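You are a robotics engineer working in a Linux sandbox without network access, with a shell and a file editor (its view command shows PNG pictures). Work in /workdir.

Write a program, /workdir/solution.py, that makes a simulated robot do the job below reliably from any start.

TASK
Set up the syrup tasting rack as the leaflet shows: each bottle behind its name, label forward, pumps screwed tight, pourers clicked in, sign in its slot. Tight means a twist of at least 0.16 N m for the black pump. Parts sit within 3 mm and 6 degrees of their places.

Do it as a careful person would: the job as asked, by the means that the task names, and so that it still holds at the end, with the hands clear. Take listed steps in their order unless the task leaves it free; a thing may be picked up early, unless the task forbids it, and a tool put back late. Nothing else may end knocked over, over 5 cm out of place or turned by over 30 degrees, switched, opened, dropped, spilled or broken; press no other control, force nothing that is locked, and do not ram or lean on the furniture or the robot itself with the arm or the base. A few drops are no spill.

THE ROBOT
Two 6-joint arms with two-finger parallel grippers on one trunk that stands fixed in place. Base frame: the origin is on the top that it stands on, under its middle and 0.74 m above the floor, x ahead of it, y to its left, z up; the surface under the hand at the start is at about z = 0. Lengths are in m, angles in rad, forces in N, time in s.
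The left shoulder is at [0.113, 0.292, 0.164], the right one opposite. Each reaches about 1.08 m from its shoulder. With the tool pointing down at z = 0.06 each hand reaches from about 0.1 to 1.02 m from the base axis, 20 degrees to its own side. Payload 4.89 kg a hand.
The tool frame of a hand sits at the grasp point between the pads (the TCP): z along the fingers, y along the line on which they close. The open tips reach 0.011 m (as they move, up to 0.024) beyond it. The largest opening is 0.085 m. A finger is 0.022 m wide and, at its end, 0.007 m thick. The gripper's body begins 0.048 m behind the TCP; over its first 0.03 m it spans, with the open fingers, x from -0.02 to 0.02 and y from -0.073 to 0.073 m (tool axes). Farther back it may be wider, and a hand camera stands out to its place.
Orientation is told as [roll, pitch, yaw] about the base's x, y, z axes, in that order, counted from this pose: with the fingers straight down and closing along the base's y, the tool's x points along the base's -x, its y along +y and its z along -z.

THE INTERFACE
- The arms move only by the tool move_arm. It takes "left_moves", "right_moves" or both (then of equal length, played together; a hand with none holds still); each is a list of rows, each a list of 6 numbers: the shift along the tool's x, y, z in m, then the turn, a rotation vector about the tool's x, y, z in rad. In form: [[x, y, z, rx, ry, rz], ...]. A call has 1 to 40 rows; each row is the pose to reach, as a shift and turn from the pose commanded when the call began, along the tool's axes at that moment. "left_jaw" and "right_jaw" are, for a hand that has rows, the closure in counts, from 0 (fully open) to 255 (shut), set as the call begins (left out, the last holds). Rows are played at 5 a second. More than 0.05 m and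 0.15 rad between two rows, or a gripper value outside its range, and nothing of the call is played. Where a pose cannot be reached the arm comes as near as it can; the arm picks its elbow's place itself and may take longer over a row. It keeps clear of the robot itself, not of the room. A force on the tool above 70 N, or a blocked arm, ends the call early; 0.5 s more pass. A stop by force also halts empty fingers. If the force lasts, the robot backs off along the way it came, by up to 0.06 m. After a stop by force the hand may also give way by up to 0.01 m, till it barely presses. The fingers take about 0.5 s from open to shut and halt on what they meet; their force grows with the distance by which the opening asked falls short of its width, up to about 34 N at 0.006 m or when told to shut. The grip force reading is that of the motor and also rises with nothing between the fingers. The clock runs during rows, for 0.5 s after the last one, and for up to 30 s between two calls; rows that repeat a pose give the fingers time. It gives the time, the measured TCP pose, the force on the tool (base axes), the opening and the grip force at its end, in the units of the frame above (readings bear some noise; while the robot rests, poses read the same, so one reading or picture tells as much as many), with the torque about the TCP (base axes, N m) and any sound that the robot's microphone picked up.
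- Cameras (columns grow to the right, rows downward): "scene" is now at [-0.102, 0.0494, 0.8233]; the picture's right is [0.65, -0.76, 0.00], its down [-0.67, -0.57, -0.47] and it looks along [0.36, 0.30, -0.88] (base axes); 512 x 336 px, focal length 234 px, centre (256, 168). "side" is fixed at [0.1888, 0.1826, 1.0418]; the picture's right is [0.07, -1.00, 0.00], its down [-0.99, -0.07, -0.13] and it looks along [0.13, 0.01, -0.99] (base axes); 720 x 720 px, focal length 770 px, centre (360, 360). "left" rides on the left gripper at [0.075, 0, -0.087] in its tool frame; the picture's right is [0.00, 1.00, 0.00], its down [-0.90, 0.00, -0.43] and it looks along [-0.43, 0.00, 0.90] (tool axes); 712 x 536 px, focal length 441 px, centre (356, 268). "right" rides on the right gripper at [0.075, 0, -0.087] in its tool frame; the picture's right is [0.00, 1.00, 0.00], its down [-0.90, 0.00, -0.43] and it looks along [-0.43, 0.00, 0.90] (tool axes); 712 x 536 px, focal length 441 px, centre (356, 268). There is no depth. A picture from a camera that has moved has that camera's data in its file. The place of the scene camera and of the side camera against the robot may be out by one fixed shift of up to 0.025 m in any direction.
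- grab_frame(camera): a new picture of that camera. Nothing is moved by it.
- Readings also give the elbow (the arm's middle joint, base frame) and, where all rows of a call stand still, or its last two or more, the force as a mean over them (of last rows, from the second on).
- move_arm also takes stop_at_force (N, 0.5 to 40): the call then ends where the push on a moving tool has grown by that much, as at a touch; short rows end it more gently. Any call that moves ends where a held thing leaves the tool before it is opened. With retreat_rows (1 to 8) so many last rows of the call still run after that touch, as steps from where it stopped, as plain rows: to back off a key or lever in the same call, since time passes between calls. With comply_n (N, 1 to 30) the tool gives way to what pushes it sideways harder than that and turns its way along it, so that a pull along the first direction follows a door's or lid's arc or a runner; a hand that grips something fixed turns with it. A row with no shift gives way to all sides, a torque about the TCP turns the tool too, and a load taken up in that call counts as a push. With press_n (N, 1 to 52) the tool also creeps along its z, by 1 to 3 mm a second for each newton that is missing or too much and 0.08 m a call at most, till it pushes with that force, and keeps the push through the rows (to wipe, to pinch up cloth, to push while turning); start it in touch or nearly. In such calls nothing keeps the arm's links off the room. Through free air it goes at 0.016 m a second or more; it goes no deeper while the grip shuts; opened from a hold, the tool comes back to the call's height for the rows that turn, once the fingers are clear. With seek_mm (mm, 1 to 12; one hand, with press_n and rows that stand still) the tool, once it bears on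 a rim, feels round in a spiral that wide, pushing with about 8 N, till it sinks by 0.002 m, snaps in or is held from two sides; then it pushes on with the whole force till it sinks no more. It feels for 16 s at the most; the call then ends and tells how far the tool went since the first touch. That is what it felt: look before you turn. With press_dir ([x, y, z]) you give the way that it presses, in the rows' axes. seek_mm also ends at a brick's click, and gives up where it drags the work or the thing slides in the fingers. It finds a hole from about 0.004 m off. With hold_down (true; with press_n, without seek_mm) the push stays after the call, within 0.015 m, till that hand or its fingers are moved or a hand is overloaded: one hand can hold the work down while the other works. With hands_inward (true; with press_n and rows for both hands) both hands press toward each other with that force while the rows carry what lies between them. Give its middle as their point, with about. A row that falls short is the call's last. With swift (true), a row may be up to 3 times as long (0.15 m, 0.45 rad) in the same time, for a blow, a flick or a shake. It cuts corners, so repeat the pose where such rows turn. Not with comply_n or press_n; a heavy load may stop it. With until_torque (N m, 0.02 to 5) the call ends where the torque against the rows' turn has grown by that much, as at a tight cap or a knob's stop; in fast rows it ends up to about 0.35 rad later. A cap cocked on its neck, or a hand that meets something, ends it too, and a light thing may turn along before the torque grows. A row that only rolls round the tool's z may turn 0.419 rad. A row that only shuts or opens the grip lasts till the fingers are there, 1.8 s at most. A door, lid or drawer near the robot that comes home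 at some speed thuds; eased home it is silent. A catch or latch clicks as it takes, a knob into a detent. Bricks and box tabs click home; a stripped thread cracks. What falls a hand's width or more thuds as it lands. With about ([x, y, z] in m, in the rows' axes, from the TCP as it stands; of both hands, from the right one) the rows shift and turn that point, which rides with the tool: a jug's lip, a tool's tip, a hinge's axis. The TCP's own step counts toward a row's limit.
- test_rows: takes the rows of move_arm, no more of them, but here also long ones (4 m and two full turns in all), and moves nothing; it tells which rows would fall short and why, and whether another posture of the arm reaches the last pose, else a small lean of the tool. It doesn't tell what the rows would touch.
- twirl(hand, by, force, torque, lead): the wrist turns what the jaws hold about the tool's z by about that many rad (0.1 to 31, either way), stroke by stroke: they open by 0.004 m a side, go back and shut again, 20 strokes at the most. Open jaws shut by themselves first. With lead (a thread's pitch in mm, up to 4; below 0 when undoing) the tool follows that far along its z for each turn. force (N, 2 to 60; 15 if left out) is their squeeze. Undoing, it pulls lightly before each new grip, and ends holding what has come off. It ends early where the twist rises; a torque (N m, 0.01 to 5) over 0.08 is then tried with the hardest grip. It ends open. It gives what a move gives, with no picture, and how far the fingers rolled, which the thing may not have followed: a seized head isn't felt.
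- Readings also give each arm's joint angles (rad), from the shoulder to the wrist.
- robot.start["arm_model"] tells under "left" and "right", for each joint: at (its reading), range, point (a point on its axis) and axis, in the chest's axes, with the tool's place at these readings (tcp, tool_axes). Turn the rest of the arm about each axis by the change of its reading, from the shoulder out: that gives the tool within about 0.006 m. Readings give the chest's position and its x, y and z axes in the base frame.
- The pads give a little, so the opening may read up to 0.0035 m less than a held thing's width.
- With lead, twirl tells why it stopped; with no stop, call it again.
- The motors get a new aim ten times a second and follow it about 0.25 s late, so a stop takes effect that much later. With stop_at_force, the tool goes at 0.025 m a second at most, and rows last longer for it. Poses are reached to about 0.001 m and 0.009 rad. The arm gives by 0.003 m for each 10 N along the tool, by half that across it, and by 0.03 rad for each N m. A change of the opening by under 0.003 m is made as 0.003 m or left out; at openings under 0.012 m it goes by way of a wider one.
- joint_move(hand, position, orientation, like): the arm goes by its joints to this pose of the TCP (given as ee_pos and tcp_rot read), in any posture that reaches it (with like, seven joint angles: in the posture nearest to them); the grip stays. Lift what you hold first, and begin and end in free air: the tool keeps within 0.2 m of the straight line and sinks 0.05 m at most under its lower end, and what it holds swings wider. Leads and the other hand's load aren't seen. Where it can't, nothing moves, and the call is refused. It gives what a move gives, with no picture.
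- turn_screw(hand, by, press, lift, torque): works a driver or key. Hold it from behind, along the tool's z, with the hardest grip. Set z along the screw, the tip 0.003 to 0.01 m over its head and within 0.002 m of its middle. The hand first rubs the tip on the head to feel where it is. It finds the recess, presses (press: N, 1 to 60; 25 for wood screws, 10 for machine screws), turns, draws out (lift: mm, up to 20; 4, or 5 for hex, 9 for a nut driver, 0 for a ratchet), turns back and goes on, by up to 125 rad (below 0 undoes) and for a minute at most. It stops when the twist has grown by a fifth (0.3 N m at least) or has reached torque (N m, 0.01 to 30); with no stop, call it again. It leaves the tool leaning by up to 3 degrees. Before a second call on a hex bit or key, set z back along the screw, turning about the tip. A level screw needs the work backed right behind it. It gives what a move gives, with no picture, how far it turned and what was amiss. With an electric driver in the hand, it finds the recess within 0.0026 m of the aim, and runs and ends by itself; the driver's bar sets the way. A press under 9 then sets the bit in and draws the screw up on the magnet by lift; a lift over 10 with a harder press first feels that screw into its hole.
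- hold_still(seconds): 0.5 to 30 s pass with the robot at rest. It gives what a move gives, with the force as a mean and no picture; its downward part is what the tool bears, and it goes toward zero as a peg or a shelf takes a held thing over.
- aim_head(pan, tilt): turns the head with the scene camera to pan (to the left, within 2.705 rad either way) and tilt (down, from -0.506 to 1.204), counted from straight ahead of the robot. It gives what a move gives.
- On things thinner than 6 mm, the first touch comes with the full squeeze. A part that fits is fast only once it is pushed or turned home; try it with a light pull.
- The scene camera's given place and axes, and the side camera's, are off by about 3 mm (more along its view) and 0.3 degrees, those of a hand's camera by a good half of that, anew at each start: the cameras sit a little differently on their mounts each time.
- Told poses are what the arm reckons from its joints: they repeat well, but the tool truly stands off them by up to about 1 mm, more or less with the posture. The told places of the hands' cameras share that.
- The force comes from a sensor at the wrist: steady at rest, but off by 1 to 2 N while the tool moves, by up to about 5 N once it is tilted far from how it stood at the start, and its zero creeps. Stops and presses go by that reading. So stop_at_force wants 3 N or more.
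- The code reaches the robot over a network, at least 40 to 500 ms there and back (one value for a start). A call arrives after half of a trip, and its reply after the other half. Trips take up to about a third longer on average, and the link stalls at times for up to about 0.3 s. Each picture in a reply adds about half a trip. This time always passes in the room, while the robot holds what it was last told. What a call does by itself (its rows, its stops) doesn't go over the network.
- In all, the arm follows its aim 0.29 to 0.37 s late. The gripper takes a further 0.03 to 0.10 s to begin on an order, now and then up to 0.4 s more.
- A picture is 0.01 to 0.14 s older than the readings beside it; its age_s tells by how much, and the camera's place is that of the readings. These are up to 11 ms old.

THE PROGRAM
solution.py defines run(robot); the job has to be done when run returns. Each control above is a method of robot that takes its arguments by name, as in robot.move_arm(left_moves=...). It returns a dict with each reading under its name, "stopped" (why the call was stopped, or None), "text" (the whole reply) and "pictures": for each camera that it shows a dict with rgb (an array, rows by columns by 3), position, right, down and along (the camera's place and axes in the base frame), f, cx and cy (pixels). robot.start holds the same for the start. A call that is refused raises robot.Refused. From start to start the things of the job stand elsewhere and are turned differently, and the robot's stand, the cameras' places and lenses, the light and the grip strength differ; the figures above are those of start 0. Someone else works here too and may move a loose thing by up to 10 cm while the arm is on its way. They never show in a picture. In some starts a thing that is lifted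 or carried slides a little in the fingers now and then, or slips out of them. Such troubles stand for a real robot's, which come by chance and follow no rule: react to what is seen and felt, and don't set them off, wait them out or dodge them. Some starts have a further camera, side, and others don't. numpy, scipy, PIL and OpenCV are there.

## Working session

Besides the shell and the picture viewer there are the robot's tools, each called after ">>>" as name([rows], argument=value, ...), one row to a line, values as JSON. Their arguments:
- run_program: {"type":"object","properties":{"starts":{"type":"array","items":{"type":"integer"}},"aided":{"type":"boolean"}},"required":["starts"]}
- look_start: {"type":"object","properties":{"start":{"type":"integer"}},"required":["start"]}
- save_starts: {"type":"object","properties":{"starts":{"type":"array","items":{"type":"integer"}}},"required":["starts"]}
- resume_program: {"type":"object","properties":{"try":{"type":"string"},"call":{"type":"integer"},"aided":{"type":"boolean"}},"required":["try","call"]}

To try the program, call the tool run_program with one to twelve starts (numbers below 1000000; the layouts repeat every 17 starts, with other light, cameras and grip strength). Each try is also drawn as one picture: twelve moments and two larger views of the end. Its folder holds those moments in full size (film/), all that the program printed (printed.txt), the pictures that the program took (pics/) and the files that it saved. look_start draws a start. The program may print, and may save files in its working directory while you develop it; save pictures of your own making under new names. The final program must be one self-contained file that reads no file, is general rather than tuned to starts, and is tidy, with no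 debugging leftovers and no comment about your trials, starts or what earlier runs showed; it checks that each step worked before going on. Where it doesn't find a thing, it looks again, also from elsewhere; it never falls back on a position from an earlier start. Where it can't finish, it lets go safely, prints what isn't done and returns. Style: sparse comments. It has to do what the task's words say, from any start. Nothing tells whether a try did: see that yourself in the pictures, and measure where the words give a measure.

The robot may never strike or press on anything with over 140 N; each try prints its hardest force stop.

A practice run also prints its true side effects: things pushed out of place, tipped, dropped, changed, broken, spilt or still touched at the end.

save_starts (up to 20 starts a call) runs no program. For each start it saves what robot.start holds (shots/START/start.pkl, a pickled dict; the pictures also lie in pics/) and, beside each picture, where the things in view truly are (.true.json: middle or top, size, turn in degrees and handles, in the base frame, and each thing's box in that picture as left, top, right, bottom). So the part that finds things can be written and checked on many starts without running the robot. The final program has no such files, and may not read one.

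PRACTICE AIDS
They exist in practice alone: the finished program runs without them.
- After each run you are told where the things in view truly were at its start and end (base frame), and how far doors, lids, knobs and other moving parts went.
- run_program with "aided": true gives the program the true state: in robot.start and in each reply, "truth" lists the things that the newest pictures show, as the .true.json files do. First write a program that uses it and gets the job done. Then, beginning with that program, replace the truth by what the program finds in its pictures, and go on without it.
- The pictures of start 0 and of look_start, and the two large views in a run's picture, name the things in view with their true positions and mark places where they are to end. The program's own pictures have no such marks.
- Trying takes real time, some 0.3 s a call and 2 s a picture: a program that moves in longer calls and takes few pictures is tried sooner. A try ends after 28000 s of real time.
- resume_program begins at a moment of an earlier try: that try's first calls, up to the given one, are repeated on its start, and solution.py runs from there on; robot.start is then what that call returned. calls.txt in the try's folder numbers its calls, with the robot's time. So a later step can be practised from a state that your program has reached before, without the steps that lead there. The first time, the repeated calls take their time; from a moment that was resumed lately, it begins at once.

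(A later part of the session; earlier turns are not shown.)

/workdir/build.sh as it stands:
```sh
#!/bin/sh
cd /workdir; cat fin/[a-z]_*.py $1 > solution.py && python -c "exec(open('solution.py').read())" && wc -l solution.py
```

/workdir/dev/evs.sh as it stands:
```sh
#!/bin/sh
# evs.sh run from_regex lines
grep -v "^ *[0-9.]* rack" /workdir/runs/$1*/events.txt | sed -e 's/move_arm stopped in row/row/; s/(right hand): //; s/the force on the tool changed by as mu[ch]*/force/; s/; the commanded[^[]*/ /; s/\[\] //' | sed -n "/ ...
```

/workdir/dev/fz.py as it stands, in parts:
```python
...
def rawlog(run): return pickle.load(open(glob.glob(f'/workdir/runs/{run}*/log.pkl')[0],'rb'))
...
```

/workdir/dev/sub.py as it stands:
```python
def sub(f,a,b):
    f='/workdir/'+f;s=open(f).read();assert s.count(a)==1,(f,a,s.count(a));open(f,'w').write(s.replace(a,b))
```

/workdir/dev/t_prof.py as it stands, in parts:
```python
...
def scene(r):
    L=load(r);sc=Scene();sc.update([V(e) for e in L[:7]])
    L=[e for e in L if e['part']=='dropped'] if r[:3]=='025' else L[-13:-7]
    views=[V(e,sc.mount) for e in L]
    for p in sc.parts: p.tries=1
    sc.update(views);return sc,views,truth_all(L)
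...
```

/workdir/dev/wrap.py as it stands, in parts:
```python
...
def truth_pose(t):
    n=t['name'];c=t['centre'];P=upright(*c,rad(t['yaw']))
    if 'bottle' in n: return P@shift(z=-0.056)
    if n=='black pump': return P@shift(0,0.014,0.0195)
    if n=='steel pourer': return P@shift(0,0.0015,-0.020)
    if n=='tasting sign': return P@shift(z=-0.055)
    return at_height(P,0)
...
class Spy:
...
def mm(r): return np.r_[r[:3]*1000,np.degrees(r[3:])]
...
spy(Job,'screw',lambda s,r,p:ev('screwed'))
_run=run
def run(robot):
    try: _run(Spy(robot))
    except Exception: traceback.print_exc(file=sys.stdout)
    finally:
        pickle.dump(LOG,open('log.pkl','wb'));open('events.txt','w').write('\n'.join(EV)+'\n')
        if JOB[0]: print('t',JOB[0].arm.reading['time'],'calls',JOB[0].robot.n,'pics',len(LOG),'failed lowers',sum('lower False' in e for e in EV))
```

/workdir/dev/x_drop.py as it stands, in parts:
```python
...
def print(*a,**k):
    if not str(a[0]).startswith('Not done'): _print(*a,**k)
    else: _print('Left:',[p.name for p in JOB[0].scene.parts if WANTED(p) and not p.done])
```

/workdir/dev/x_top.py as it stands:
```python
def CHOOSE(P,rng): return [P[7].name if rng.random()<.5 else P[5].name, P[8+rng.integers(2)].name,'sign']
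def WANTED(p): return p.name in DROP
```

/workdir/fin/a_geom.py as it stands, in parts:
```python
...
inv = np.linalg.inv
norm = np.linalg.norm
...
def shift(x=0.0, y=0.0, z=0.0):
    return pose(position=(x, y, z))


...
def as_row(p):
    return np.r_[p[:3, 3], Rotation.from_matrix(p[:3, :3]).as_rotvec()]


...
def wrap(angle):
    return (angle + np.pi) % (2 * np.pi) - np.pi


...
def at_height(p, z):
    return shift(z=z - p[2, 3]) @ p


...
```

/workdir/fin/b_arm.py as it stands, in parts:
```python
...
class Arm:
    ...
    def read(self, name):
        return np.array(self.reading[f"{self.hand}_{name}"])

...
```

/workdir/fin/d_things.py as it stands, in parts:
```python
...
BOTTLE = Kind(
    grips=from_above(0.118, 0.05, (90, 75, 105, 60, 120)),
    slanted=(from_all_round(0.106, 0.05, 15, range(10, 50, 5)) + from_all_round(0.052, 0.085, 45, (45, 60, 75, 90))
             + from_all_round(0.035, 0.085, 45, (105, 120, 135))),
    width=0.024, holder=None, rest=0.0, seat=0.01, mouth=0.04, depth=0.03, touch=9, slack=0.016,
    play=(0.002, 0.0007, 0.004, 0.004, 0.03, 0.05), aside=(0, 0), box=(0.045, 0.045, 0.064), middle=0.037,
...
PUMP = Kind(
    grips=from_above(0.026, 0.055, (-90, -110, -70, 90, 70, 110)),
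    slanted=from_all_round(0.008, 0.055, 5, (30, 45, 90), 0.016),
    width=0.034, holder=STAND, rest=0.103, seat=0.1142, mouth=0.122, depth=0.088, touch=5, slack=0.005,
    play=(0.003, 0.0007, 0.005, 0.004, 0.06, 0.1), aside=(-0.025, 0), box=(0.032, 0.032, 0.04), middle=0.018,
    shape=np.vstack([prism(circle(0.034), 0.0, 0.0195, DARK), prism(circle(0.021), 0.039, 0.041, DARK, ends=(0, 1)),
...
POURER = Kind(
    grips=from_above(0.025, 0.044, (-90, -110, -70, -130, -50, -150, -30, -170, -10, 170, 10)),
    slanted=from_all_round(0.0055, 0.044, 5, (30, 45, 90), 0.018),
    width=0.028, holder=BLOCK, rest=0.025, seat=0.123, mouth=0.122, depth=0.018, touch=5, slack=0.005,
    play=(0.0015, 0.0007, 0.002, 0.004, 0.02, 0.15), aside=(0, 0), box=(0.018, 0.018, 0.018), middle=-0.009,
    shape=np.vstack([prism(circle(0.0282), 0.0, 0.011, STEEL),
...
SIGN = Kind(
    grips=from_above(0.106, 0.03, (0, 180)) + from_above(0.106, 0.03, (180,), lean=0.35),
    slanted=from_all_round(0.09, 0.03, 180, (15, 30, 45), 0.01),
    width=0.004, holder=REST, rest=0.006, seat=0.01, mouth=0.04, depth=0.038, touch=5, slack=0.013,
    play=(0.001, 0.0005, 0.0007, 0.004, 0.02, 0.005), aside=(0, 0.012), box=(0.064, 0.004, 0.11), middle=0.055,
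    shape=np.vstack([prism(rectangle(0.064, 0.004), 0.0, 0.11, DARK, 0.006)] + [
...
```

```bash
cd /workdir && python - <<'E'
exec(open('dev/fz.py').read())
e=rawlog('029_start154')[-1]
for t in e['truth'][:16]:
    if 'pump' in t['name'] or 'rack' in t['name']: print(t)
E
```

```text
{'name': 'tasting rack', 'centre': [0.211, 0.255, 0.02], 'size': [0.444, 0.084, 0.04], 'yaw': -135.0, 'tilt': 0, 'foot_top_z': [0.0, 0.04]}
{'name': 'black pump', 'centre': [0.125, 0.188, 0.086], 'size': [0.034, 0.062, 0.121], 'yaw': -135.0, 'tilt': 0, 'foot_top_z': [0.026, 0.147]}
{'name': 'black pump', 'centre': [0.226, 0.29, 0.086], 'size': [0.034, 0.062, 0.121], 'yaw': -134.0, 'tilt': 0, 'foot_top_z': [0.026, 0.147]}
{'name': 'black pump', 'centre': [0.328, 0.393, 0.086], 'size': [0.034, 0.062, 0.121], 'yaw': -135.0, 'tilt': 0, 'foot_top_z': [0.026, 0.147]}
{'name': 'pump stand', 'centre': [0.249, -0.042, 0.052], 'size': [0.064, 0.2, 0.103], 'yaw': -47.0, 'tilt': 0, 'foot_top_z': [0.0, 0.103]}
```

```bash
cd /workdir
python - <<'E'
exec(open('dev/sub.py').read())
sub('dev/wrap.py','''    try: _run(Spy(robot))
''','''    try: _run(Spy(robot));judge(robot)
''')
sub('dev/wrap.py','''_run=run
''','''def judge(robot):
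    robot.aim_head(pan=.8,tilt=1.1);T=robot.grab_frame(camera='scene').get('truth',[]);R=[t for t in T if t['name']=='tasting rack']
    if not R: return
    R=truth_pose(R[0]);E=[]
    for p in JOB[0].scene.parts:
        n={BOTTLE:p.name,PUMP:'black pump',POURER:'steel pourer',SIGN:'tasting sign'}[p.kind];z={BOTTLE:.066,PUMP:.086,POURER:.142,SIGN:.065}[p.kind]
        c=[(mm(as_row(inv(R@shift(p.along))@at_height(truth_pose(t),0))),t) for t in T if n in t['name']]
        if not c: E.append((p.name,-1,-1,0));continue
        d,t=min(c,key=lambda c:norm(c[0][:2]));E.append((p.name,norm(d[:2]),abs(d[5]) if p.kind is not SIGN else min(abs(d[5]),180-abs(d[5])),(t['centre'][2]-z)*1000))
    print('JUDGE xy %s %.1f, yaw %s %.0f,'%(*max(E,key=lambda e:e[1])[:2],*max(E,key=lambda e:e[2])[:3:2]),'z/unseen',[(e[0],round(e[3])) for e in E if abs(e[3])>.5 or e[1]<0])
_run=run
''')
E
./build.sh dev/wrap.py
```

```text
1425 solution.py
```

>>> run_program(starts=[170,171,172,173,174,175,176,177,178,179,180,181], aided=true)

```text
start 170: the program ran to its end; ended at 1080 s after 556 calls; force stops 0; side effects: none; picture: runs/032_start170/film.png
truly, at the start (base frame, m): tasting rack middle [0.227, 0.233, 0.02], turned -101.0 degrees; rose sample bottle middle [0.357, 0.316, 0.056], turned -80.0 degrees; mint sample bottle middle [0.477, 0.303, 0.056], turned -97.0 degrees; mango sample bottle middle [0.358, 0.238, 0.056], turned -81.0 degrees; blueberry sample bottle middle [0.365, 0.443, 0.056], turned -68.0 degrees; caramel sample bottle middle [0.454, 0.414, 0.056], turned -100.0 degrees; tasting sign middle [0.275, -0.076, 0.061], turned -108.0 degrees; black pump middle [0.518, 0.203, 0.084], turned 77.0 degrees; black pump middle [0.503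, 0.136, 0.084], turned 77.0 degrees; black pump middle [0.488, 0.07, 0.084], turned 77.0 degrees; steel pourer middle [0.358, 0.151, 0.045], turned -73.0 degrees; steel pourer middle [0.377, 0.087, 0.045], turned -73.0 degrees; pump stand middle [0.489, 0.14, 0.052], turned -13.0 degrees; pourer block middle [0.369, 0.119, 0.013], turned -73.0 degrees; sign rest middle [0.275, -0.076, 0.013], turned -108.0 degrees; leaflet middle [0.698, 0.268, 0.133], turned -88.0 degrees
truly, at the end (base frame, m): tasting rack middle [0.227, 0.233, 0.02], turned -101.0 degrees; rose sample bottle middle [0.26, 0.41, 0.066], turned -102.0 degrees; mint sample bottle middle [0.247, 0.34, 0.066], turned -101.0 degrees; mango sample bottle middle [0.233, 0.269, 0.066], turned -102.0 degrees; blueberry sample bottle middle [0.22, 0.198, 0.066], turned -100.0 degrees; caramel sample bottle middle [0.207, 0.128, 0.066], turned -102.0 degrees; tasting sign middle [0.193, 0.054, 0.065], turned -100.0 degrees; black pump middle [0.193, 0.13, 0.086], turned -101.0 degrees; black pump middle [0.22, 0.272, 0.086], turned -101.0 degrees; black pump middle [0.246, 0.413, 0.086], turned -101.0 degrees; steel pourer middle [0.218, 0.199, 0.142], turned -101.0 degrees; steel pourer middle [0.245, 0.34, 0.142], turned -100.0 degrees; pourer block middle [0.369, 0.119, 0.013], turned -73.0 degrees; pump stand middle [0.489, 0.14, 0.052], turned -13.0 degrees; sign rest middle [0.275, -0.076, 0.013], turned -108.0 degrees; leaflet middle [0.698, 0.268, 0.133], turned -88.0 degrees
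The rack is set up.
JUDGE xy rose pump 1.7, yaw blueberry 1, z/unseen []
t 1077.1 calls 554 pics 68 failed lowers 0

start 171: the program ran to its end; ended at 767 s after 469 calls; force stops 0; side effects: none; picture: runs/032_start171/film.png
truly, at the start (base frame, m): tasting rack middle [0.211, 0.255, 0.02], turned -135.0 degrees; rose sample bottle middle [0.409, 0.263, 0.056], turned -91.0 degrees; mint sample bottle middle [0.442, 0.114, 0.056], turned -51.0 degrees; mango sample bottle middle [0.338, 0.209, 0.056], turned -126.0 degrees; blueberry sample bottle middle [0.456, 0.36, 0.056], turned -112.0 degrees; caramel sample bottle middle [0.497, 0.229, 0.056], turned -161.0 degrees; tasting sign middle [0.141, -0.005, 0.061], turned -144.0 degrees; black pump middle [0.309, -0.007, 0.084], turned 43.0 degrees; black pump middle [0.258, -0.053, 0.084], turned 43.0 degrees; black pump middle [0.208, -0.099, 0.084], turned 43.0 degrees; steel pourer middle [0.282, 0.137, 0.045], turned -143.0 degrees; steel pourer middle [0.23, 0.098, 0.045], turned -143.0 degrees; leaflet middle [0.652, 0.078, 0.133], turned -143.0 degrees; pump stand middle [0.249, -0.042, 0.052], turned -47.0 degrees; pourer block middle [0.257, 0.116, 0.013], turned -143.0 degrees
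truly, at the end (base frame, m): tasting rack middle [0.211, 0.255, 0.02], turned -135.0 degrees; rose sample bottle middle [0.338, 0.383, 0.066], turned -135.0 degrees; mint sample bottle middle [0.287, 0.332, 0.066], turned -135.0 degrees; mango sample bottle middle [0.236, 0.28, 0.066], turned -135.0 degrees; blueberry sample bottle middle [0.186, 0.23, 0.066], turned -135.0 degrees; caramel sample bottle middle [0.135, 0.178, 0.066], turned -135.0 degrees; tasting sign middle [0.083, 0.126, 0.065], turned -135.0 degrees; black pump middle [0.125, 0.188, 0.086], turned -135.0 degrees; black pump middle [0.226, 0.29, 0.086], turned -134.0 degrees; black pump middle [0.328, 0.393, 0.086], turned -134.0 degrees; steel pourer middle [0.185, 0.231, 0.142], turned -134.0 degrees; steel pourer middle [0.286, 0.333, 0.142], turned -134.0 degrees; pourer block middle [0.257, 0.116, 0.013], turned -143.0 degrees; pump stand middle [0.249, -0.042, 0.052], turned -47.0 degrees; leaflet middle [0.652, 0.078, 0.133], turned -143.0 degrees; sign rest middle [0.142, -0.005, 0.013], turned -144.0 degrees
The rack is set up.
JUDGE xy sign 1.5, yaw rose pump 1, z/unseen []
t 764.7 calls 467 pics 53 failed lowers 0

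start 172: the program ran to its end; ended at 1198 s after 582 calls; force stops 0; side effects: none; picture: runs/032_start172/film.png
truly, at the start (base frame, m): tasting rack middle [0.211, 0.207, 0.02], turned -136.0 degrees; rose sample bottle middle [0.413, 0.25, 0.056], turned -127.0 degrees; mint sample bottle middle [0.463, 0.146, 0.056], turned -122.0 degrees; mango sample bottle middle [0.377, 0.183, 0.056], turned -127.0 degrees; blueberry sample bottle middle [0.464, 0.372, 0.056], turned -88.0 degrees; caramel sample bottle middle [0.522, 0.08, 0.056], turned -141.0 degrees; tasting sign middle [0.169, 0.01, 0.061], turned -134.0 degrees; black pump middle [0.387, 0.045, 0.084], turned 32.0 degrees; black pump middle [0.329, 0.008, 0.084], turned 32.0 degrees; black pump middle [0.272, -0.028, 0.084], turned 32.0 degrees; steel pourer middle [0.277, 0.15, 0.045], turned -128.0 degrees; steel pourer middle [0.236, 0.098, 0.045], turned -128.0 degrees; leaflet middle [0.664, 0.015, 0.133], turned -135.0 degrees; pump stand middle [0.322, 0.02, 0.052], turned -58.0 degrees; pourer block middle [0.258, 0.124, 0.013], turned -128.0 degrees; sign rest middle [0.169, 0.01, 0.013], turned -134.0 degrees
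truly, at the end (base frame, m): tasting rack middle [0.211, 0.207, 0.02], turned -136.0 degrees; rose sample bottle middle [0.339, 0.333, 0.066], turned -137.0 degrees; mint sample bottle middle [0.288, 0.283, 0.066], turned -136.0 degrees; mango sample bottle middle [0.236, 0.232, 0.066], turned -137.0 degrees; blueberry sample bottle middle [0.185, 0.182, 0.066], turned -136.0 degrees; caramel sample bottle middle [0.133, 0.132, 0.066], turned -137.0 degrees; tasting sign middle [0.08, 0.08, 0.065], turned -136.0 degrees; black pump middle [0.124, 0.142, 0.086], turned -137.0 degrees; black pump middle [0.227, 0.242, 0.086], turned -136.0 degrees; black pump middle [0.33, 0.343, 0.086], turned -137.0 degrees; steel pourer middle [0.184, 0.183, 0.142], turned -137.0 degrees; steel pourer middle [0.287, 0.284, 0.142], turned -138.0 degrees; pourer block middle [0.257, 0.123, 0.013], turned -128.0 degrees; pump stand middle [0.322, 0.02, 0.052], turned -58.0 degrees; sign rest middle [0.169, 0.009, 0.013], turned -134.0 degrees; leaflet middle [0.664, 0.015, 0.133], turned -135.0 degrees
blueberry pourer: it is not where it was
blueberry pourer: it is not to be seen
The rack is set up.
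JUDGE xy rose 1.8, yaw mint pourer 2, z/unseen []
t 1194.5 calls 580 pics 85 failed lowers 1

start 173: the program ran to its end; ended at 794 s after 475 calls; force stops 0; side effects: none; picture: runs/032_start173/film.png
truly, at the start (base frame, m): tasting rack middle [0.2, 0.259, 0.02], turned -132.0 degrees; rose sample bottle middle [0.42, 0.262, 0.056], turned -152.0 degrees; mint sample bottle middle [0.475, 0.137, 0.056], turned 107.0 degrees; mango sample bottle middle [0.347, 0.225, 0.056], turned -130.0 degrees; blueberry sample bottle middle [0.471, 0.347, 0.056], turned -141.0 degrees; caramel sample bottle middle [0.561, 0.268, 0.056], turned -138.0 degrees; tasting sign middle [0.171, 0.009, 0.061], turned -148.0 degrees; black pump middle [0.413, 0.061, 0.084], turned 42.0 degrees; black pump middle [0.362, 0.016, 0.084], turned 42.0 degrees; black pump middle [0.311, -0.029, 0.084], turned 42.0 degrees; steel pourer middle [0.28, 0.14, 0.045], turned -131.0 degrees; steel pourer middle [0.237, 0.091, 0.045], turned -131.0 degrees; leaflet middle [0.614, 0.005, 0.133], turned -143.0 degrees; pump stand middle [0.353, 0.027, 0.052], turned -48.0 degrees; pourer block middle [0.26, 0.115, 0.013], turned -131.0 degrees; sign rest middle [0.171, 0.009, 0.013], turned -148.0 degrees
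truly, at the end (base frame, m): tasting rack middle [0.2, 0.259, 0.02], turned -132.0 degrees; rose sample bottle middle [0.32, 0.393, 0.066], turned -133.0 degrees; mint sample bottle middle [0.272, 0.34, 0.066], turned -132.0 degrees; mango sample bottle middle [0.224, 0.286, 0.066], turned -132.0 degrees; blueberry sample bottle middle [0.176, 0.233, 0.066], turned -132.0 degrees; caramel sample bottle middle [0.129, 0.178, 0.066], turned -133.0 degrees; tasting sign middle [0.079, 0.123, 0.065], turned -132.0 degrees; black pump middle [0.118, 0.188, 0.086], turned -132.0 degrees; black pump middle [0.214, 0.295, 0.086], turned -131.0 degrees; black pump middle [0.309, 0.403, 0.086], turned -132.0 degrees; steel pourer middle [0.175, 0.234, 0.142], turned -132.0 degrees; steel pourer middle [0.271, 0.341, 0.142], turned -132.0 degrees; pourer block middle [0.26, 0.115, 0.013], turned -131.0 degrees; pump stand middle [0.353, 0.027, 0.052], turned -48.0 degrees; sign rest middle [0.171, 0.009, 0.013], turned -148.0 degrees; leaflet middle [0.614, 0.005, 0.133], turned -143.0 degrees
The rack is set up.
JUDGE xy caramel 1.5, yaw mango pump 1, z/unseen []
t 792.2 calls 473 pics 54 failed lowers 0

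start 174: the program ran to its end; ended at 901 s after 503 calls; force stops 0; side effects: none; picture: runs/032_start174/film.png
truly, at the start (base frame, m): tasting rack middle [0.179, 0.306, 0.02], turned -141.0 degrees; rose sample bottle middle [0.395, 0.309, 0.056], turned -123.0 degrees; mint sample bottle middle [0.424, 0.195, 0.056], turned -131.0 degrees; mango sample bottle middle [0.348, 0.228, 0.056], turned -152.0 degrees; blueberry sample bottle middle [0.426, 0.394, 0.056], turned -107.0 degrees; caramel sample bottle middle [0.493, 0.142, 0.056], turned -151.0 degrees; tasting sign middle [0.113, 0.044, 0.061], turned -146.0 degrees; black pump middle [0.39, 0.04, 0.084], turned 15.0 degrees; black pump middle [0.324, 0.022, 0.084], turned 15.0 degrees; black pump middle [0.258, 0.005, 0.084], turned 15.0 degrees; steel pourer middle [0.234, 0.202, 0.045], turned -127.0 degrees; steel pourer middle [0.194, 0.149, 0.045], turned -127.0 degrees; leaflet middle [0.629, 0.053, 0.133], turned -136.0 degrees; pump stand middle [0.321, 0.036, 0.052], turned -75.0 degrees; pourer block middle [0.215, 0.175, 0.013], turned -127.0 degrees
truly, at the end (base frame, m): tasting rack middle [0.179, 0.306, 0.02], turned -141.0 degrees; rose sample bottle middle [0.318, 0.419, 0.066], turned -141.0 degrees; mint sample bottle middle [0.263, 0.375, 0.066], turned -141.0 degrees; mango sample bottle middle [0.207, 0.328, 0.066], turned -142.0 degrees; blueberry sample bottle middle [0.151, 0.282, 0.066], turned -141.0 degrees; caramel sample bottle middle [0.095, 0.237, 0.066], turned -142.0 degrees; tasting sign middle [0.038, 0.19, 0.065], turned -140.0 degrees; black pump middle [0.087, 0.248, 0.086], turned -142.0 degrees; black pump middle [0.198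, 0.339, 0.086], turned -141.0 degrees; black pump middle [0.309, 0.43, 0.086], turned -140.0 degrees; steel pourer middle [0.151, 0.284, 0.142], turned -141.0 degrees; steel pourer middle [0.262, 0.376, 0.142], turned -141.0 degrees; pump stand middle [0.321, 0.036, 0.052], turned -75.0 degrees; pourer block middle [0.215, 0.175, 0.013], turned -127.0 degrees; leaflet middle [0.629, 0.053, 0.133], turned -136.0 degrees; sign rest middle [0.113, 0.044, 0.013], turned -145.0 degrees
caramel: stopped in row 4 (right hand): the held thing left the tool; the commanded pose is now the measured one
The rack is set up.
JUDGE xy sign 1.5, yaw rose pump 1, z/unseen []
t 899.1 calls 501 pics 61 failed lowers 0

start 175: the program ran to its end; ended at 876 s after 523 calls; force stops 0; side effects: none; picture: runs/032_start175/film.png
truly, at the start (base frame, m): tasting rack middle [0.194, 0.216, 0.02], turned -131.0 degrees; rose sample bottle middle [0.371, 0.194, 0.056], turned 142.0 degrees; mint sample bottle middle [0.412, 0.082, 0.056], turned -141.0 degrees; mango sample bottle middle [0.28, 0.152, 0.056], turned -145.0 degrees; blueberry sample bottle middle [0.436, 0.313, 0.056], turned -141.0 degrees; caramel sample bottle middle [0.468, 0.155, 0.056], turned -157.0 degrees; tasting sign middle [0.117, -0.061, 0.061], turned -126.0 degrees; black pump middle [0.34, 0.026, 0.084], turned 45.0 degrees; black pump middle [0.292, -0.022, 0.084], turned 45.0 degrees; black pump middle [0.244, -0.07, 0.084], turned 45.0 degrees; steel pourer middle [0.229, 0.078, 0.045], turned -135.0 degrees; steel pourer middle [0.182, 0.032, 0.045], turned -135.0 degrees; leaflet middle [0.561, -0.017, 0.133], turned -136.0 degrees; pump stand middle [0.282, -0.012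, 0.052], turned -45.0 degrees; pourer block middle [0.207, 0.054, 0.013], turned -135.0 degrees; sign rest middle [0.117, -0.061, 0.013], turned -126.0 degrees
truly, at the end (base frame, m): tasting rack middle [0.194, 0.216, 0.02], turned -131.0 degrees; rose sample bottle middle [0.312, 0.352, 0.066], turned -132.0 degrees; mint sample bottle middle [0.265, 0.298, 0.066], turned -131.0 degrees; mango sample bottle middle [0.218, 0.243, 0.066], turned -132.0 degrees; blueberry sample bottle middle [0.17, 0.189, 0.066], turned -131.0 degrees; caramel sample bottle middle [0.123, 0.134, 0.066], turned -132.0 degrees; tasting sign middle [0.075, 0.078, 0.065], turned -131.0 degrees; black pump middle [0.113, 0.144, 0.086], turned -132.0 degrees; black pump middle [0.207, 0.253, 0.086], turned -131.0 degrees; black pump middle [0.301, 0.361, 0.086], turned -130.0 degrees; steel pourer middle [0.169, 0.19, 0.142], turned -130.0 degrees; steel pourer middle [0.264, 0.299, 0.142], turned -131.0 degrees; pump stand middle [0.282, -0.012, 0.052], turned -45.0 degrees; pourer block middle [0.205, 0.054, 0.013], turned -135.0 degrees; leaflet middle [0.561, -0.017, 0.133], turned -136.0 degrees
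mint pourer: stopped in row 3 (right hand): the held thing left the tool; the commanded pose is now the measured one
The rack is set up.
JUDGE xy sign 1.1, yaw rose 1, z/unseen []
t 874.3 calls 521 pics 61 failed lowers 7

start 176: the program ran to its end; ended at 882 s after 513 calls; force stops 0; side effects: none; picture: runs/032_start176/film.png
truly, at the start (base frame, m): tasting rack middle [0.192, 0.228, 0.02], turned -122.0 degrees; rose sample bottle middle [0.415, 0.255, 0.056], turned -126.0 degrees; mint sample bottle middle [0.446, 0.13, 0.056], turned -162.0 degrees; mango sample bottle middle [0.361, 0.188, 0.056], turned -138.0 degrees; blueberry sample bottle middle [0.509, 0.357, 0.056], turned -150.0 degrees; caramel sample bottle middle [0.517, 0.246, 0.056], turned -132.0 degrees; tasting sign middle [0.174, 0.001, 0.061], turned -135.0 degrees; black pump middle [0.382, -0.008, 0.084], turned 36.0 degrees; black pump middle [0.327, -0.048, 0.084], turned 36.0 degrees; black pump middle [0.271, -0.088, 0.084], turned 36.0 degrees; steel pourer middle [0.297, 0.128, 0.045], turned -129.0 degrees; steel pourer middle [0.256, 0.077, 0.045], turned -129.0 degrees; pump stand middle [0.318, -0.037, 0.052], turned -54.0 degrees; pourer block middle [0.278, 0.101, 0.013], turned -129.0 degrees; leaflet middle [0.621, -0.001, 0.133], turned -135.0 degrees; sign rest middle [0.174, 0.001, 0.013], turned -135.0 degrees
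truly, at the end (base frame, m): tasting rack middle [0.192, 0.228, 0.02], turned -122.0 degrees; rose sample bottle middle [0.287, 0.38, 0.066], turned -122.0 degrees; mint sample bottle middle [0.248, 0.32, 0.066], turned -122.0 degrees; mango sample bottle middle [0.211, 0.258, 0.066], turned -122.0 degrees; blueberry sample bottle middle [0.172, 0.198, 0.066], turned -123.0 degrees; caramel sample bottle middle [0.134, 0.137, 0.066], turned -122.0 degrees; tasting sign middle [0.094, 0.074, 0.065], turned -122.0 degrees; black pump middle [0.122, 0.144, 0.086], turned -122.0 degrees; black pump middle [0.199, 0.266, 0.086], turned -122.0 degrees; black pump middle [0.275, 0.388, 0.086], turned -121.0 degrees; steel pourer middle [0.171, 0.199, 0.142], turned -121.0 degrees; steel pourer middle [0.247, 0.32, 0.142], turned -121.0 degrees; pourer block middle [0.278, 0.101, 0.013], turned -129.0 degrees; pump stand middle [0.318, -0.037, 0.052], turned -54.0 degrees; sign rest middle [0.175, 0.001, 0.013], turned -134.0 degrees; leaflet middle [0.621, -0.001, 0.133], turned -135.0 degrees
The rack is set up.
JUDGE xy sign 1.6, yaw blueberry 1, z/unseen []
t 879.8 calls 511 pics 60 failed lowers 0

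start 177: the program ran to its end; ended at 768 s after 468 calls; force stops 0; side effects: none; picture: runs/032_start177/film.png
truly, at the start (base frame, m): tasting rack middle [0.197, 0.287, 0.02], turned -130.0 degrees; rose sample bottle middle [0.389, 0.277, 0.056], turned -137.0 degrees; mint sample bottle middle [0.452, 0.197, 0.056], turned -139.0 degrees; mango sample bottle middle [0.304, 0.242, 0.056], turned -126.0 degrees; blueberry sample bottle middle [0.444, 0.36, 0.056], turned -140.0 degrees; caramel sample bottle middle [0.513, 0.288, 0.056], turned -129.0 degrees; tasting sign middle [0.182, 0.002, 0.061], turned -149.0 degrees; black pump middle [0.371, 0.134, 0.084], turned 83.0 degrees; black pump middle [0.362, 0.066, 0.084], turned 83.0 degrees; black pump middle [0.354, -0.001, 0.084], turned 83.0 degrees; steel pourer middle [0.245, 0.188, 0.045], turned -139.0 degrees; steel pourer middle [0.196, 0.144, 0.045], turned -139.0 degrees; pump stand middle [0.348, 0.068, 0.052], turned -7.0 degrees; leaflet middle [0.621, 0.054, 0.133], turned -135.0 degrees; pourer block middle [0.222, 0.165, 0.013], turned -139.0 degrees; sign rest middle [0.182, 0.002, 0.013], turned -149.0 degrees
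truly, at the end (base frame, m): tasting rack middle [0.197, 0.287, 0.02], turned -130.0 degrees; rose sample bottle middle [0.312, 0.424, 0.066], turned -131.0 degrees; mint sample bottle middle [0.266, 0.369, 0.066], turned -130.0 degrees; mango sample bottle middle [0.22, 0.315, 0.066], turned -131.0 degrees; blueberry sample bottle middle [0.173, 0.26, 0.066], turned -130.0 degrees; caramel sample bottle middle [0.127, 0.204, 0.066], turned -131.0 degrees; tasting sign middle [0.079, 0.148, 0.065], turned -130.0 degrees; black pump middle [0.116, 0.213, 0.086], turned -131.0 degrees; black pump middle [0.209, 0.324, 0.086], turned -131.0 degrees; black pump middle [0.301, 0.433, 0.086], turned -130.0 degrees; steel pourer middle [0.172, 0.261, 0.142], turned -130.0 degrees; steel pourer middle [0.265, 0.37, 0.142], turned -129.0 degrees; pump stand middle [0.348, 0.068, 0.052], turned -7.0 degrees; pourer block middle [0.221, 0.165, 0.013], turned -139.0 degrees; sign rest middle [0.182, 0.002, 0.013], turned -149.0 degrees; leaflet middle [0.621, 0.054, 0.133], turned -135.0 degrees
The rack is set up.
JUDGE xy rose pump 1.3, yaw mint pourer 1, z/unseen []
t 766.1 calls 466 pics 54 failed lowers 0

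start 178: the program ran to its end; ended at 1125 s after 613 calls; force stops 0; side effects: none; picture: runs/032_start178/film.png
truly, at the start (base frame, m): tasting rack middle [0.18, 0.242, 0.02], turned -133.0 degrees; rose sample bottle middle [0.397, 0.294, 0.056], turned -136.0 degrees; mint sample bottle middle [0.451, 0.168, 0.056], turned -134.0 degrees; mango sample bottle middle [0.364, 0.224, 0.056], turned -127.0 degrees; blueberry sample bottle middle [0.463, 0.418, 0.056], turned -152.0 degrees; caramel sample bottle middle [0.483, 0.271, 0.056], turned 92.0 degrees; tasting sign middle [0.135, 0.022, 0.061], turned -111.0 degrees; black pump middle [0.4, 0.094, 0.084], turned 45.0 degrees; black pump middle [0.351, 0.046, 0.084], turned 45.0 degrees; black pump middle [0.303, -0.002, 0.084], turned 45.0 degrees; steel pourer middle [0.253, 0.19, 0.045], turned -126.0 degrees; steel pourer middle [0.214, 0.137, 0.045], turned -126.0 degrees; pump stand middle [0.341, 0.056, 0.052], turned -45.0 degrees; leaflet middle [0.621, 0.1, 0.133], turned -133.0 degrees; pourer block middle [0.235, 0.162, 0.013], turned -126.0 degrees; sign rest middle [0.135, 0.022, 0.013], turned -111.0 degrees
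truly, at the end (base frame, m): tasting rack middle [0.18, 0.242, 0.02], turned -133.0 degrees; rose sample bottle middle [0.304, 0.373, 0.066], turned -134.0 degrees; mint sample bottle middle [0.255, 0.321, 0.066], turned -133.0 degrees; mango sample bottle middle [0.205, 0.268, 0.066], turned -134.0 degrees; blueberry sample bottle middle [0.155, 0.217, 0.066], turned -133.0 degrees; caramel sample bottle middle [0.106, 0.163, 0.066], turned -135.0 degrees; tasting sign middle [0.054, 0.109, 0.065], turned -133.0 degrees; black pump middle [0.096, 0.173, 0.086], turned -134.0 degrees; black pump middle [0.195, 0.278, 0.086], turned -133.0 degrees; black pump middle [0.294, 0.383, 0.086], turned -135.0 degrees; steel pourer middle [0.154, 0.218, 0.142], turned -132.0 degrees; steel pourer middle [0.253, 0.322, 0.142], turned -132.0 degrees; pump stand middle [0.341, 0.056, 0.052], turned -45.0 degrees; pourer block middle [0.235, 0.162, 0.013], turned -126.0 degrees; leaflet middle [0.621, 0.1, 0.133], turned -133.0 degrees; sign rest middle [0.134, 0.023, 0.013], turned -110.0 degrees
sign: it is not seen in the fingers
sign: it is not seen in the fingers
The rack is set up.
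JUDGE xy sign 1.5, yaw caramel 2, z/unseen []
t 1121.8 calls 611 pics 81 failed lowers 0

start 179: the program ran to its end; ended at 946 s after 480 calls; force stops 0; side effects: none; picture: runs/032_start179/film.png
truly, at the start (base frame, m): tasting rack middle [0.218, 0.285, 0.02], turned -148.0 degrees; rose sample bottle middle [0.432, 0.271, 0.056], turned -135.0 degrees; mint sample bottle middle [0.423, 0.101, 0.056], turned 165.0 degrees; mango sample bottle middle [0.358, 0.188, 0.056], turned -135.0 degrees; blueberry sample bottle middle [0.48, 0.336, 0.056], turned -124.0 degrees; caramel sample bottle middle [0.515, 0.162, 0.056], turned -126.0 degrees; tasting sign middle [0.19, 0.043, 0.061], turned -129.0 degrees; black pump middle [0.293, 0.008, 0.084], turned 54.0 degrees; black pump middle [0.254, -0.048, 0.084], turned 54.0 degrees; black pump middle [0.214, -0.103, 0.084], turned 54.0 degrees; steel pourer middle [0.297, 0.152, 0.045], turned -134.0 degrees; steel pourer middle [0.251, 0.105, 0.045], turned -134.0 degrees; leaflet middle [0.605, -0.001, 0.133], turned -125.0 degrees; pump stand middle [0.242, -0.039, 0.052], turned -36.0 degrees; pourer block middle [0.275, 0.127, 0.013], turned -134.0 degrees; sign rest middle [0.19, 0.043, 0.013], turned -129.0 degrees
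truly, at the end (base frame, m): tasting rack middle [0.218, 0.285, 0.02], turned -148.0 degrees; rose sample bottle middle [0.371, 0.381, 0.066], turned -149.0 degrees; mint sample bottle middle [0.31, 0.343, 0.066], turned -148.0 degrees; mango sample bottle middle [0.248, 0.304, 0.066], turned -149.0 degrees; blueberry sample bottle middle [0.188, 0.267, 0.066], turned -148.0 degrees; caramel sample bottle middle [0.127, 0.227, 0.066], turned -148.0 degrees; tasting sign middle [0.064, 0.187, 0.065], turned -148.0 degrees; black pump middle [0.12, 0.239, 0.086], turned -147.0 degrees; black pump middle [0.241, 0.316, 0.086], turned -147.0 degrees; black pump middle [0.364, 0.393, 0.086], turned -149.0 degrees; steel pourer middle [0.188, 0.268, 0.142], turned -147.0 degrees; steel pourer middle [0.309, 0.344, 0.142], turned -148.0 degrees; pourer block middle [0.276, 0.127, 0.013], turned -134.0 degrees; sign rest middle [0.189, 0.044, 0.013], turned -130.0 degrees; pump stand middle [0.242, -0.039, 0.052], turned -36.0 degrees; leaflet middle [0.605, -0.001, 0.133], turned -125.0 degrees
The rack is set up.
JUDGE xy blueberry pourer 1.6, yaw mango pump 1, z/unseen []
t 943.5 calls 478 pics 54 failed lowers 1

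start 180: the program ran to its end; ended at 813 s after 467 calls; force stops 0; side effects: none; picture: runs/032_start180/film.png
truly, at the start (base frame, m): tasting rack middle [0.22, 0.274, 0.02], turned -145.0 degrees; rose sample bottle middle [0.397, 0.267, 0.056], turned -129.0 degrees; mint sample bottle middle [0.457, 0.168, 0.056], turned 69.0 degrees; mango sample bottle middle [0.347, 0.215, 0.056], turned -130.0 degrees; blueberry sample bottle middle [0.473, 0.329, 0.056], turned -145.0 degrees; caramel sample bottle middle [0.557, 0.198, 0.056], turned -141.0 degrees; tasting sign middle [0.147, -0.014, 0.061], turned -138.0 degrees; black pump middle [0.39, 0.096, 0.084], turned 68.0 degrees; black pump middle [0.364, 0.033, 0.084], turned 68.0 degrees; black pump middle [0.339, -0.03, 0.084], turned 68.0 degrees; steel pourer middle [0.3, 0.143, 0.045], turned -135.0 degrees; steel pourer middle [0.253, 0.096, 0.045], turned -135.0 degrees; pump stand middle [0.351, 0.038, 0.052], turned -22.0 degrees; leaflet middle [0.588, -0.062, 0.133], turned -133.0 degrees; pourer block middle [0.277, 0.118, 0.013], turned -135.0 degrees; sign rest middle [0.147, -0.014, 0.013], turned -138.0 degrees
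truly, at the end (base frame, m): tasting rack middle [0.22, 0.274, 0.02], turned -145.0 degrees; rose sample bottle middle [0.368, 0.376, 0.066], turned -146.0 degrees; mint sample bottle middle [0.309, 0.336, 0.066], turned -145.0 degrees; mango sample bottle middle [0.25, 0.294, 0.066], turned -146.0 degrees; blueberry sample bottle middle [0.19, 0.253, 0.066], turned -145.0 degrees; caramel sample bottle middle [0.131, 0.212, 0.066], turned -146.0 degrees; tasting sign middle [0.07, 0.17, 0.065], turned -145.0 degrees; black pump middle [0.123, 0.223, 0.086], turned -146.0 degrees; black pump middle [0.241, 0.305, 0.086], turned -144.0 degrees; black pump middle [0.36, 0.387, 0.086], turned -146.0 degrees; steel pourer middle [0.189, 0.254, 0.142], turned -144.0 degrees; steel pourer middle [0.308, 0.337, 0.142], turned -145.0 degrees; pourer block middle [0.278, 0.118, 0.013], turned -135.0 degrees; pump stand middle [0.351, 0.038, 0.052], turned -22.0 degrees; sign rest middle [0.147, -0.013, 0.013], turned -137.0 degrees; leaflet middle [0.588, -0.062, 0.133], turned -133.0 degrees
The rack is set up.
JUDGE xy rose pump 1.9, yaw mango pump 1, z/unseen []
t 810.2 calls 465 pics 53 failed lowers 0

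start 181: the program ran to its end; ended at 966 s after 524 calls; force stops 0; side effects: none; picture: runs/032_start181/film.png
truly, at the start (base frame, m): tasting rack middle [0.2, 0.231, 0.02], turned -139.0 degrees; rose sample bottle middle [0.426, 0.267, 0.056], turned -120.0 degrees; mint sample bottle middle [0.467, 0.165, 0.056], turned 177.0 degrees; mango sample bottle middle [0.367, 0.205, 0.056], turned -143.0 degrees; blueberry sample bottle middle [0.449, 0.442, 0.056], turned -112.0 degrees; caramel sample bottle middle [0.507, 0.237, 0.056], turned -125.0 degrees; tasting sign middle [0.161, 0.001, 0.061], turned -135.0 degrees; black pump middle [0.326, 0.007, 0.084], turned 42.0 degrees; black pump middle [0.275, -0.038, 0.084], turned 42.0 degrees; black pump middle [0.225, -0.083, 0.084], turned 42.0 degrees; steel pourer middle [0.289, 0.155, 0.045], turned -137.0 degrees; steel pourer middle [0.24, 0.11, 0.045], turned -137.0 degrees; leaflet middle [0.572, 0.016, 0.133], turned -139.0 degrees; pump stand middle [0.266, -0.027, 0.052], turned -48.0 degrees; pourer block middle [0.266, 0.132, 0.013], turned -137.0 degrees; sign rest middle [0.161, 0.001, 0.013], turned -135.0 degrees
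truly, at the end (base frame, m): tasting rack middle [0.2, 0.231, 0.02], turned -140.0 degrees; rose sample bottle middle [0.337, 0.347, 0.066], turned -140.0 degrees; mint sample bottle middle [0.282, 0.301, 0.066], turned -140.0 degrees; mango sample bottle middle [0.227, 0.254, 0.066], turned -140.0 degrees; blueberry sample bottle middle [0.172, 0.208, 0.066], turned -139.0 degrees; caramel sample bottle middle [0.118, 0.16, 0.066], turned -140.0 degrees; tasting sign middle [0.061, 0.113, 0.065], turned -139.0 degrees; black pump middle [0.109, 0.171, 0.086], turned -140.0 degrees; black pump middle [0.218, 0.264, 0.086], turned -139.0 degrees; black pump middle [0.328, 0.358, 0.086], turned -139.0 degrees; steel pourer middle [0.171, 0.209, 0.142], turned -140.0 degrees; steel pourer middle [0.281, 0.303, 0.142], turned -139.0 degrees; pourer block middle [0.265, 0.132, 0.013], turned -137.0 degrees; pump stand middle [0.266, -0.027, 0.052], turned -48.0 degrees; leaflet middle [0.572, 0.016, 0.133], turned -139.0 degrees; sign rest middle [0.161, 0.001, 0.013], turned -135.0 degrees
The rack is set up.
JUDGE xy caramel 1.7, yaw blueberry 1, z/unseen []
t 963.5 calls 522 pics 62 failed lowers 1
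```

```bash
cd /workdir; dev/evs.sh 032_start172 "== blueberry pourer" 22; echo; dev/evs.sh 032_start175 "== mint pourer" 34; echo; dev/evs.sh 032_start178 "== sign" 30
```

```text
 896.6 == blueberry pourer call 435
 903.8 recheck raised it is not where it was
 903.8 take raised it is not where it was
 946.9 update 4 missing ['blueberry pourer'] fallen pic 58
 976.4 update 4 missing ['blueberry pourer'] fallen pic 62
 976.4 == blueberry pourer call 476
1044.8 update 4 missing ['blueberry pourer'] fallen pic 68
1091.2 update 4 missing fallen [] pic 75
1091.2 == blueberry pourer call 520
1102.8 recheck True [ 1.1 -0.5 -0.  -1.9  0. ] pic 76
1110.4 recheck True [ 0.9 -0.9 -0.  -0.7  0. ] pic 77
1122.5 hold [-0.5  0.5 -0.4  0.   0.1 -1.7] [ 0.4 -0.7  0.4  0.8  0. ] pic 78
1124.5    call 537 row 6 force [185.4 181.5 147.9] [-1.1, -2.1, 0.7]
1126.9 lower True [ 0.1  0.3  0.3 -0.2  0.  -0. ]
1130.6    call 541 move_arm  ['heard: snap'] [184.9 181.9 146.8] [-2.9, -5.6, 15.8]
1138.2 recheck True [ 0.7  0.4  1.  -0.   0. ] pic 79
1138.2 inspect [ 0.4  0.5 -0.  -1.2]
1138.2 == sign call 546
1147.0 recheck True [-0.3  0.3 -0.   0.3  0. ] pic 80
1153.7 recheck True [ 0.3  0.3 -0.   0.3  0. ] pic 81
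1166.6 hold [-0.3  0.6  0.2 -0.   0.3  0.1] [-0.3  0.2 -0.9 -0.   0. ] pic 82
1168.5    call 564 row 5 force [ 80.1  80.6 145.7] [-0.5, -1.7, 0.8]

 688.5 == mint pourer call 386
 693.8 recheck True [-0.3  0.4  0.   0.5  0. ] pic 41
 700.2 recheck True [-0.3  0.6  0.  -0.9  0. ] pic 42
 702.8    call 397 row 3 the held thing left the tool; the comma [183.8  31.   78.2] [-0.4, 0.4, 0.1]
 704.0 take raised stopped in row 3 the held thing left the tool 
 710.0    call 403 row 2 force [183.6  30.5  74.7] [-0.5, 0.0, 0.9]
 711.0 lower False [ 0.2  0.1 24.7  0.   0.2 -0.1]
 711.9    call 405 row 2 force [184.9  31.3  74.7] [-0.6, 0.3, 1.5]
 713.0 lower False [-0.2 -0.5 24.7  0.  -0.3  0.3]
 714.0    call 407 row 2 force [183.4  30.8  74.4] [0.1, 0.6, 2.0]
 715.0 lower False [-0.7  0.7 24.4  0.1 -0.  -0.2]
 715.9    call 409 row 2 force [183.6  32.4  74.5] [-0.3, 0.8, 1.5]
 717.0 lower False [ 0.3  0.2 24.5  0.1 -0.  -0.2]
 717.9    call 411 row 2 force [183.7  28.9  74.7] [-0.2, -0.2, 1.1]
 718.9 lower False [-0.1 -0.1 24.7  0.1  0.   0.3]
 719.8    call 413 row 2 force [186.3  31.   74.6] [-0.9, 0.1, 1.5]
 720.8 lower False [-0.1 -0.4 24.6 -0.5 -0.1  0.3]
 721.7    call 415 row 2 force [181.5  30.9  74.5] [-0.6, 0.1, 2.2]
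 722.8 lower False [-0.4  0.1 24.5  0.   0.1 -0.2]
 758.1 update 4 missing fallen [] pic 48
 758.1 == blueberry pourer call 438
 767.1 recheck True [-0.8 -0.3  0.   0.4  0. ] pic 49
 773.5 recheck True [-0.6 -0.4 -0.   0.5  0. ] pic 50
 782.7 hold [ 0.8 -0.3 -0.6 -0.1 -0.5  2.1] [-0.5  0.8  0.7 -1.   1. ] pic 51
 783.8    call 455 row 6 force [170.  189.3 148.5] [-0.5, 0.5, 1.8]
 786.0 lower True [-0.3 -0.   1.1 -0.1  0.1 -0.1]
 788.8    call 459 move_arm  ['heard: snap'] [169.7 189.7 147.1] [-2.2, -3.4, 16.0]
 794.8 recheck True [-0.2  0.2  0.9  0.2  0. ] pic 52
 794.8 inspect [-0.1 -0.4 -0.1  0.9]
 794.8 == mint pourer call 464
 800.2 recheck True [0.1 0.1 0.  1.1 0. ] pic 53
 806.6 recheck True [-0.1  0.4  0.  -0.   0. ] pic 54
 816.8 hold [-0.4 -0.1  0.7 -0.   0.4 -0.5] [-0.4 -0.6 -1.2 -0.1  0. ] pic 55
 818.0    call 482 row 7 force [264.7 297.5 147.8] [-0.9, -0.5, 2.1]

 918.4 == sign call 484
 925.8 recheck False [ 7.2 -0.6  0.  -0.2  0. ] pic 57
 931.1 recheck True [ 8.3 -0.3  0.  -0.1  0. ] pic 58
 937.2 recheck True [ 9.1 -0.5 -0.  -0.1  0. ] pic 59
 948.6 check_hold raised it is not seen in the fingers
 956.5    call 511 row 10 force [131.2  14.8 112. ] [0.6, 0.1, 2.3]
 959.4 lower True [-1.5 -0.7  0.  -0.1  0.3 -0.1]
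 996.7 update 4 missing fallen [] pic 66
 996.7 == sign call 534
1003.0 recheck False [ 7.2 -0.4  0.   0.2  0. ] pic 67
1008.2 recheck True [10.8 -0.4  0.   0.7  0. ] pic 68
1014.4 recheck True [10.1 -0.3  0.   0.8  0. ] pic 69
1025.8 check_hold raised it is not seen in the fingers
1033.8    call 560 row 10 force [131.6  14.6 112.2] [0.2, 0.2, 1.9]
1036.8 lower True [-0.3  0.3  0.2 -0.1  0.1 -0. ]
1073.7 update 4 missing fallen [] pic 76
1073.7 == sign call 583
1080.0 recheck True [-0.1 -0.6  0.  -0.6  0. ] pic 77
1086.0 recheck True [-0.5 -0.4  0.  -0.6  0. ] pic 78
1097.8 hold [-0.7  0.1  0.7  0.   0.1  0. ] [-0.3 -0.1 -0.4 -0.5  0. ] pic 79
1099.3    call 600 row 10 force [ 54.6 109.3 116.7] [0.3, -0.3, 2.0]
1102.4 lower True [-0.2 -0.6 -0.2 -0.2 -0.  -0.2]
1113.9 recheck True [-0.5 -0.  -0.  -1.7  0. ] pic 80
1113.9 inspect [-0.1 -0.2 -0.  -1.4]
```

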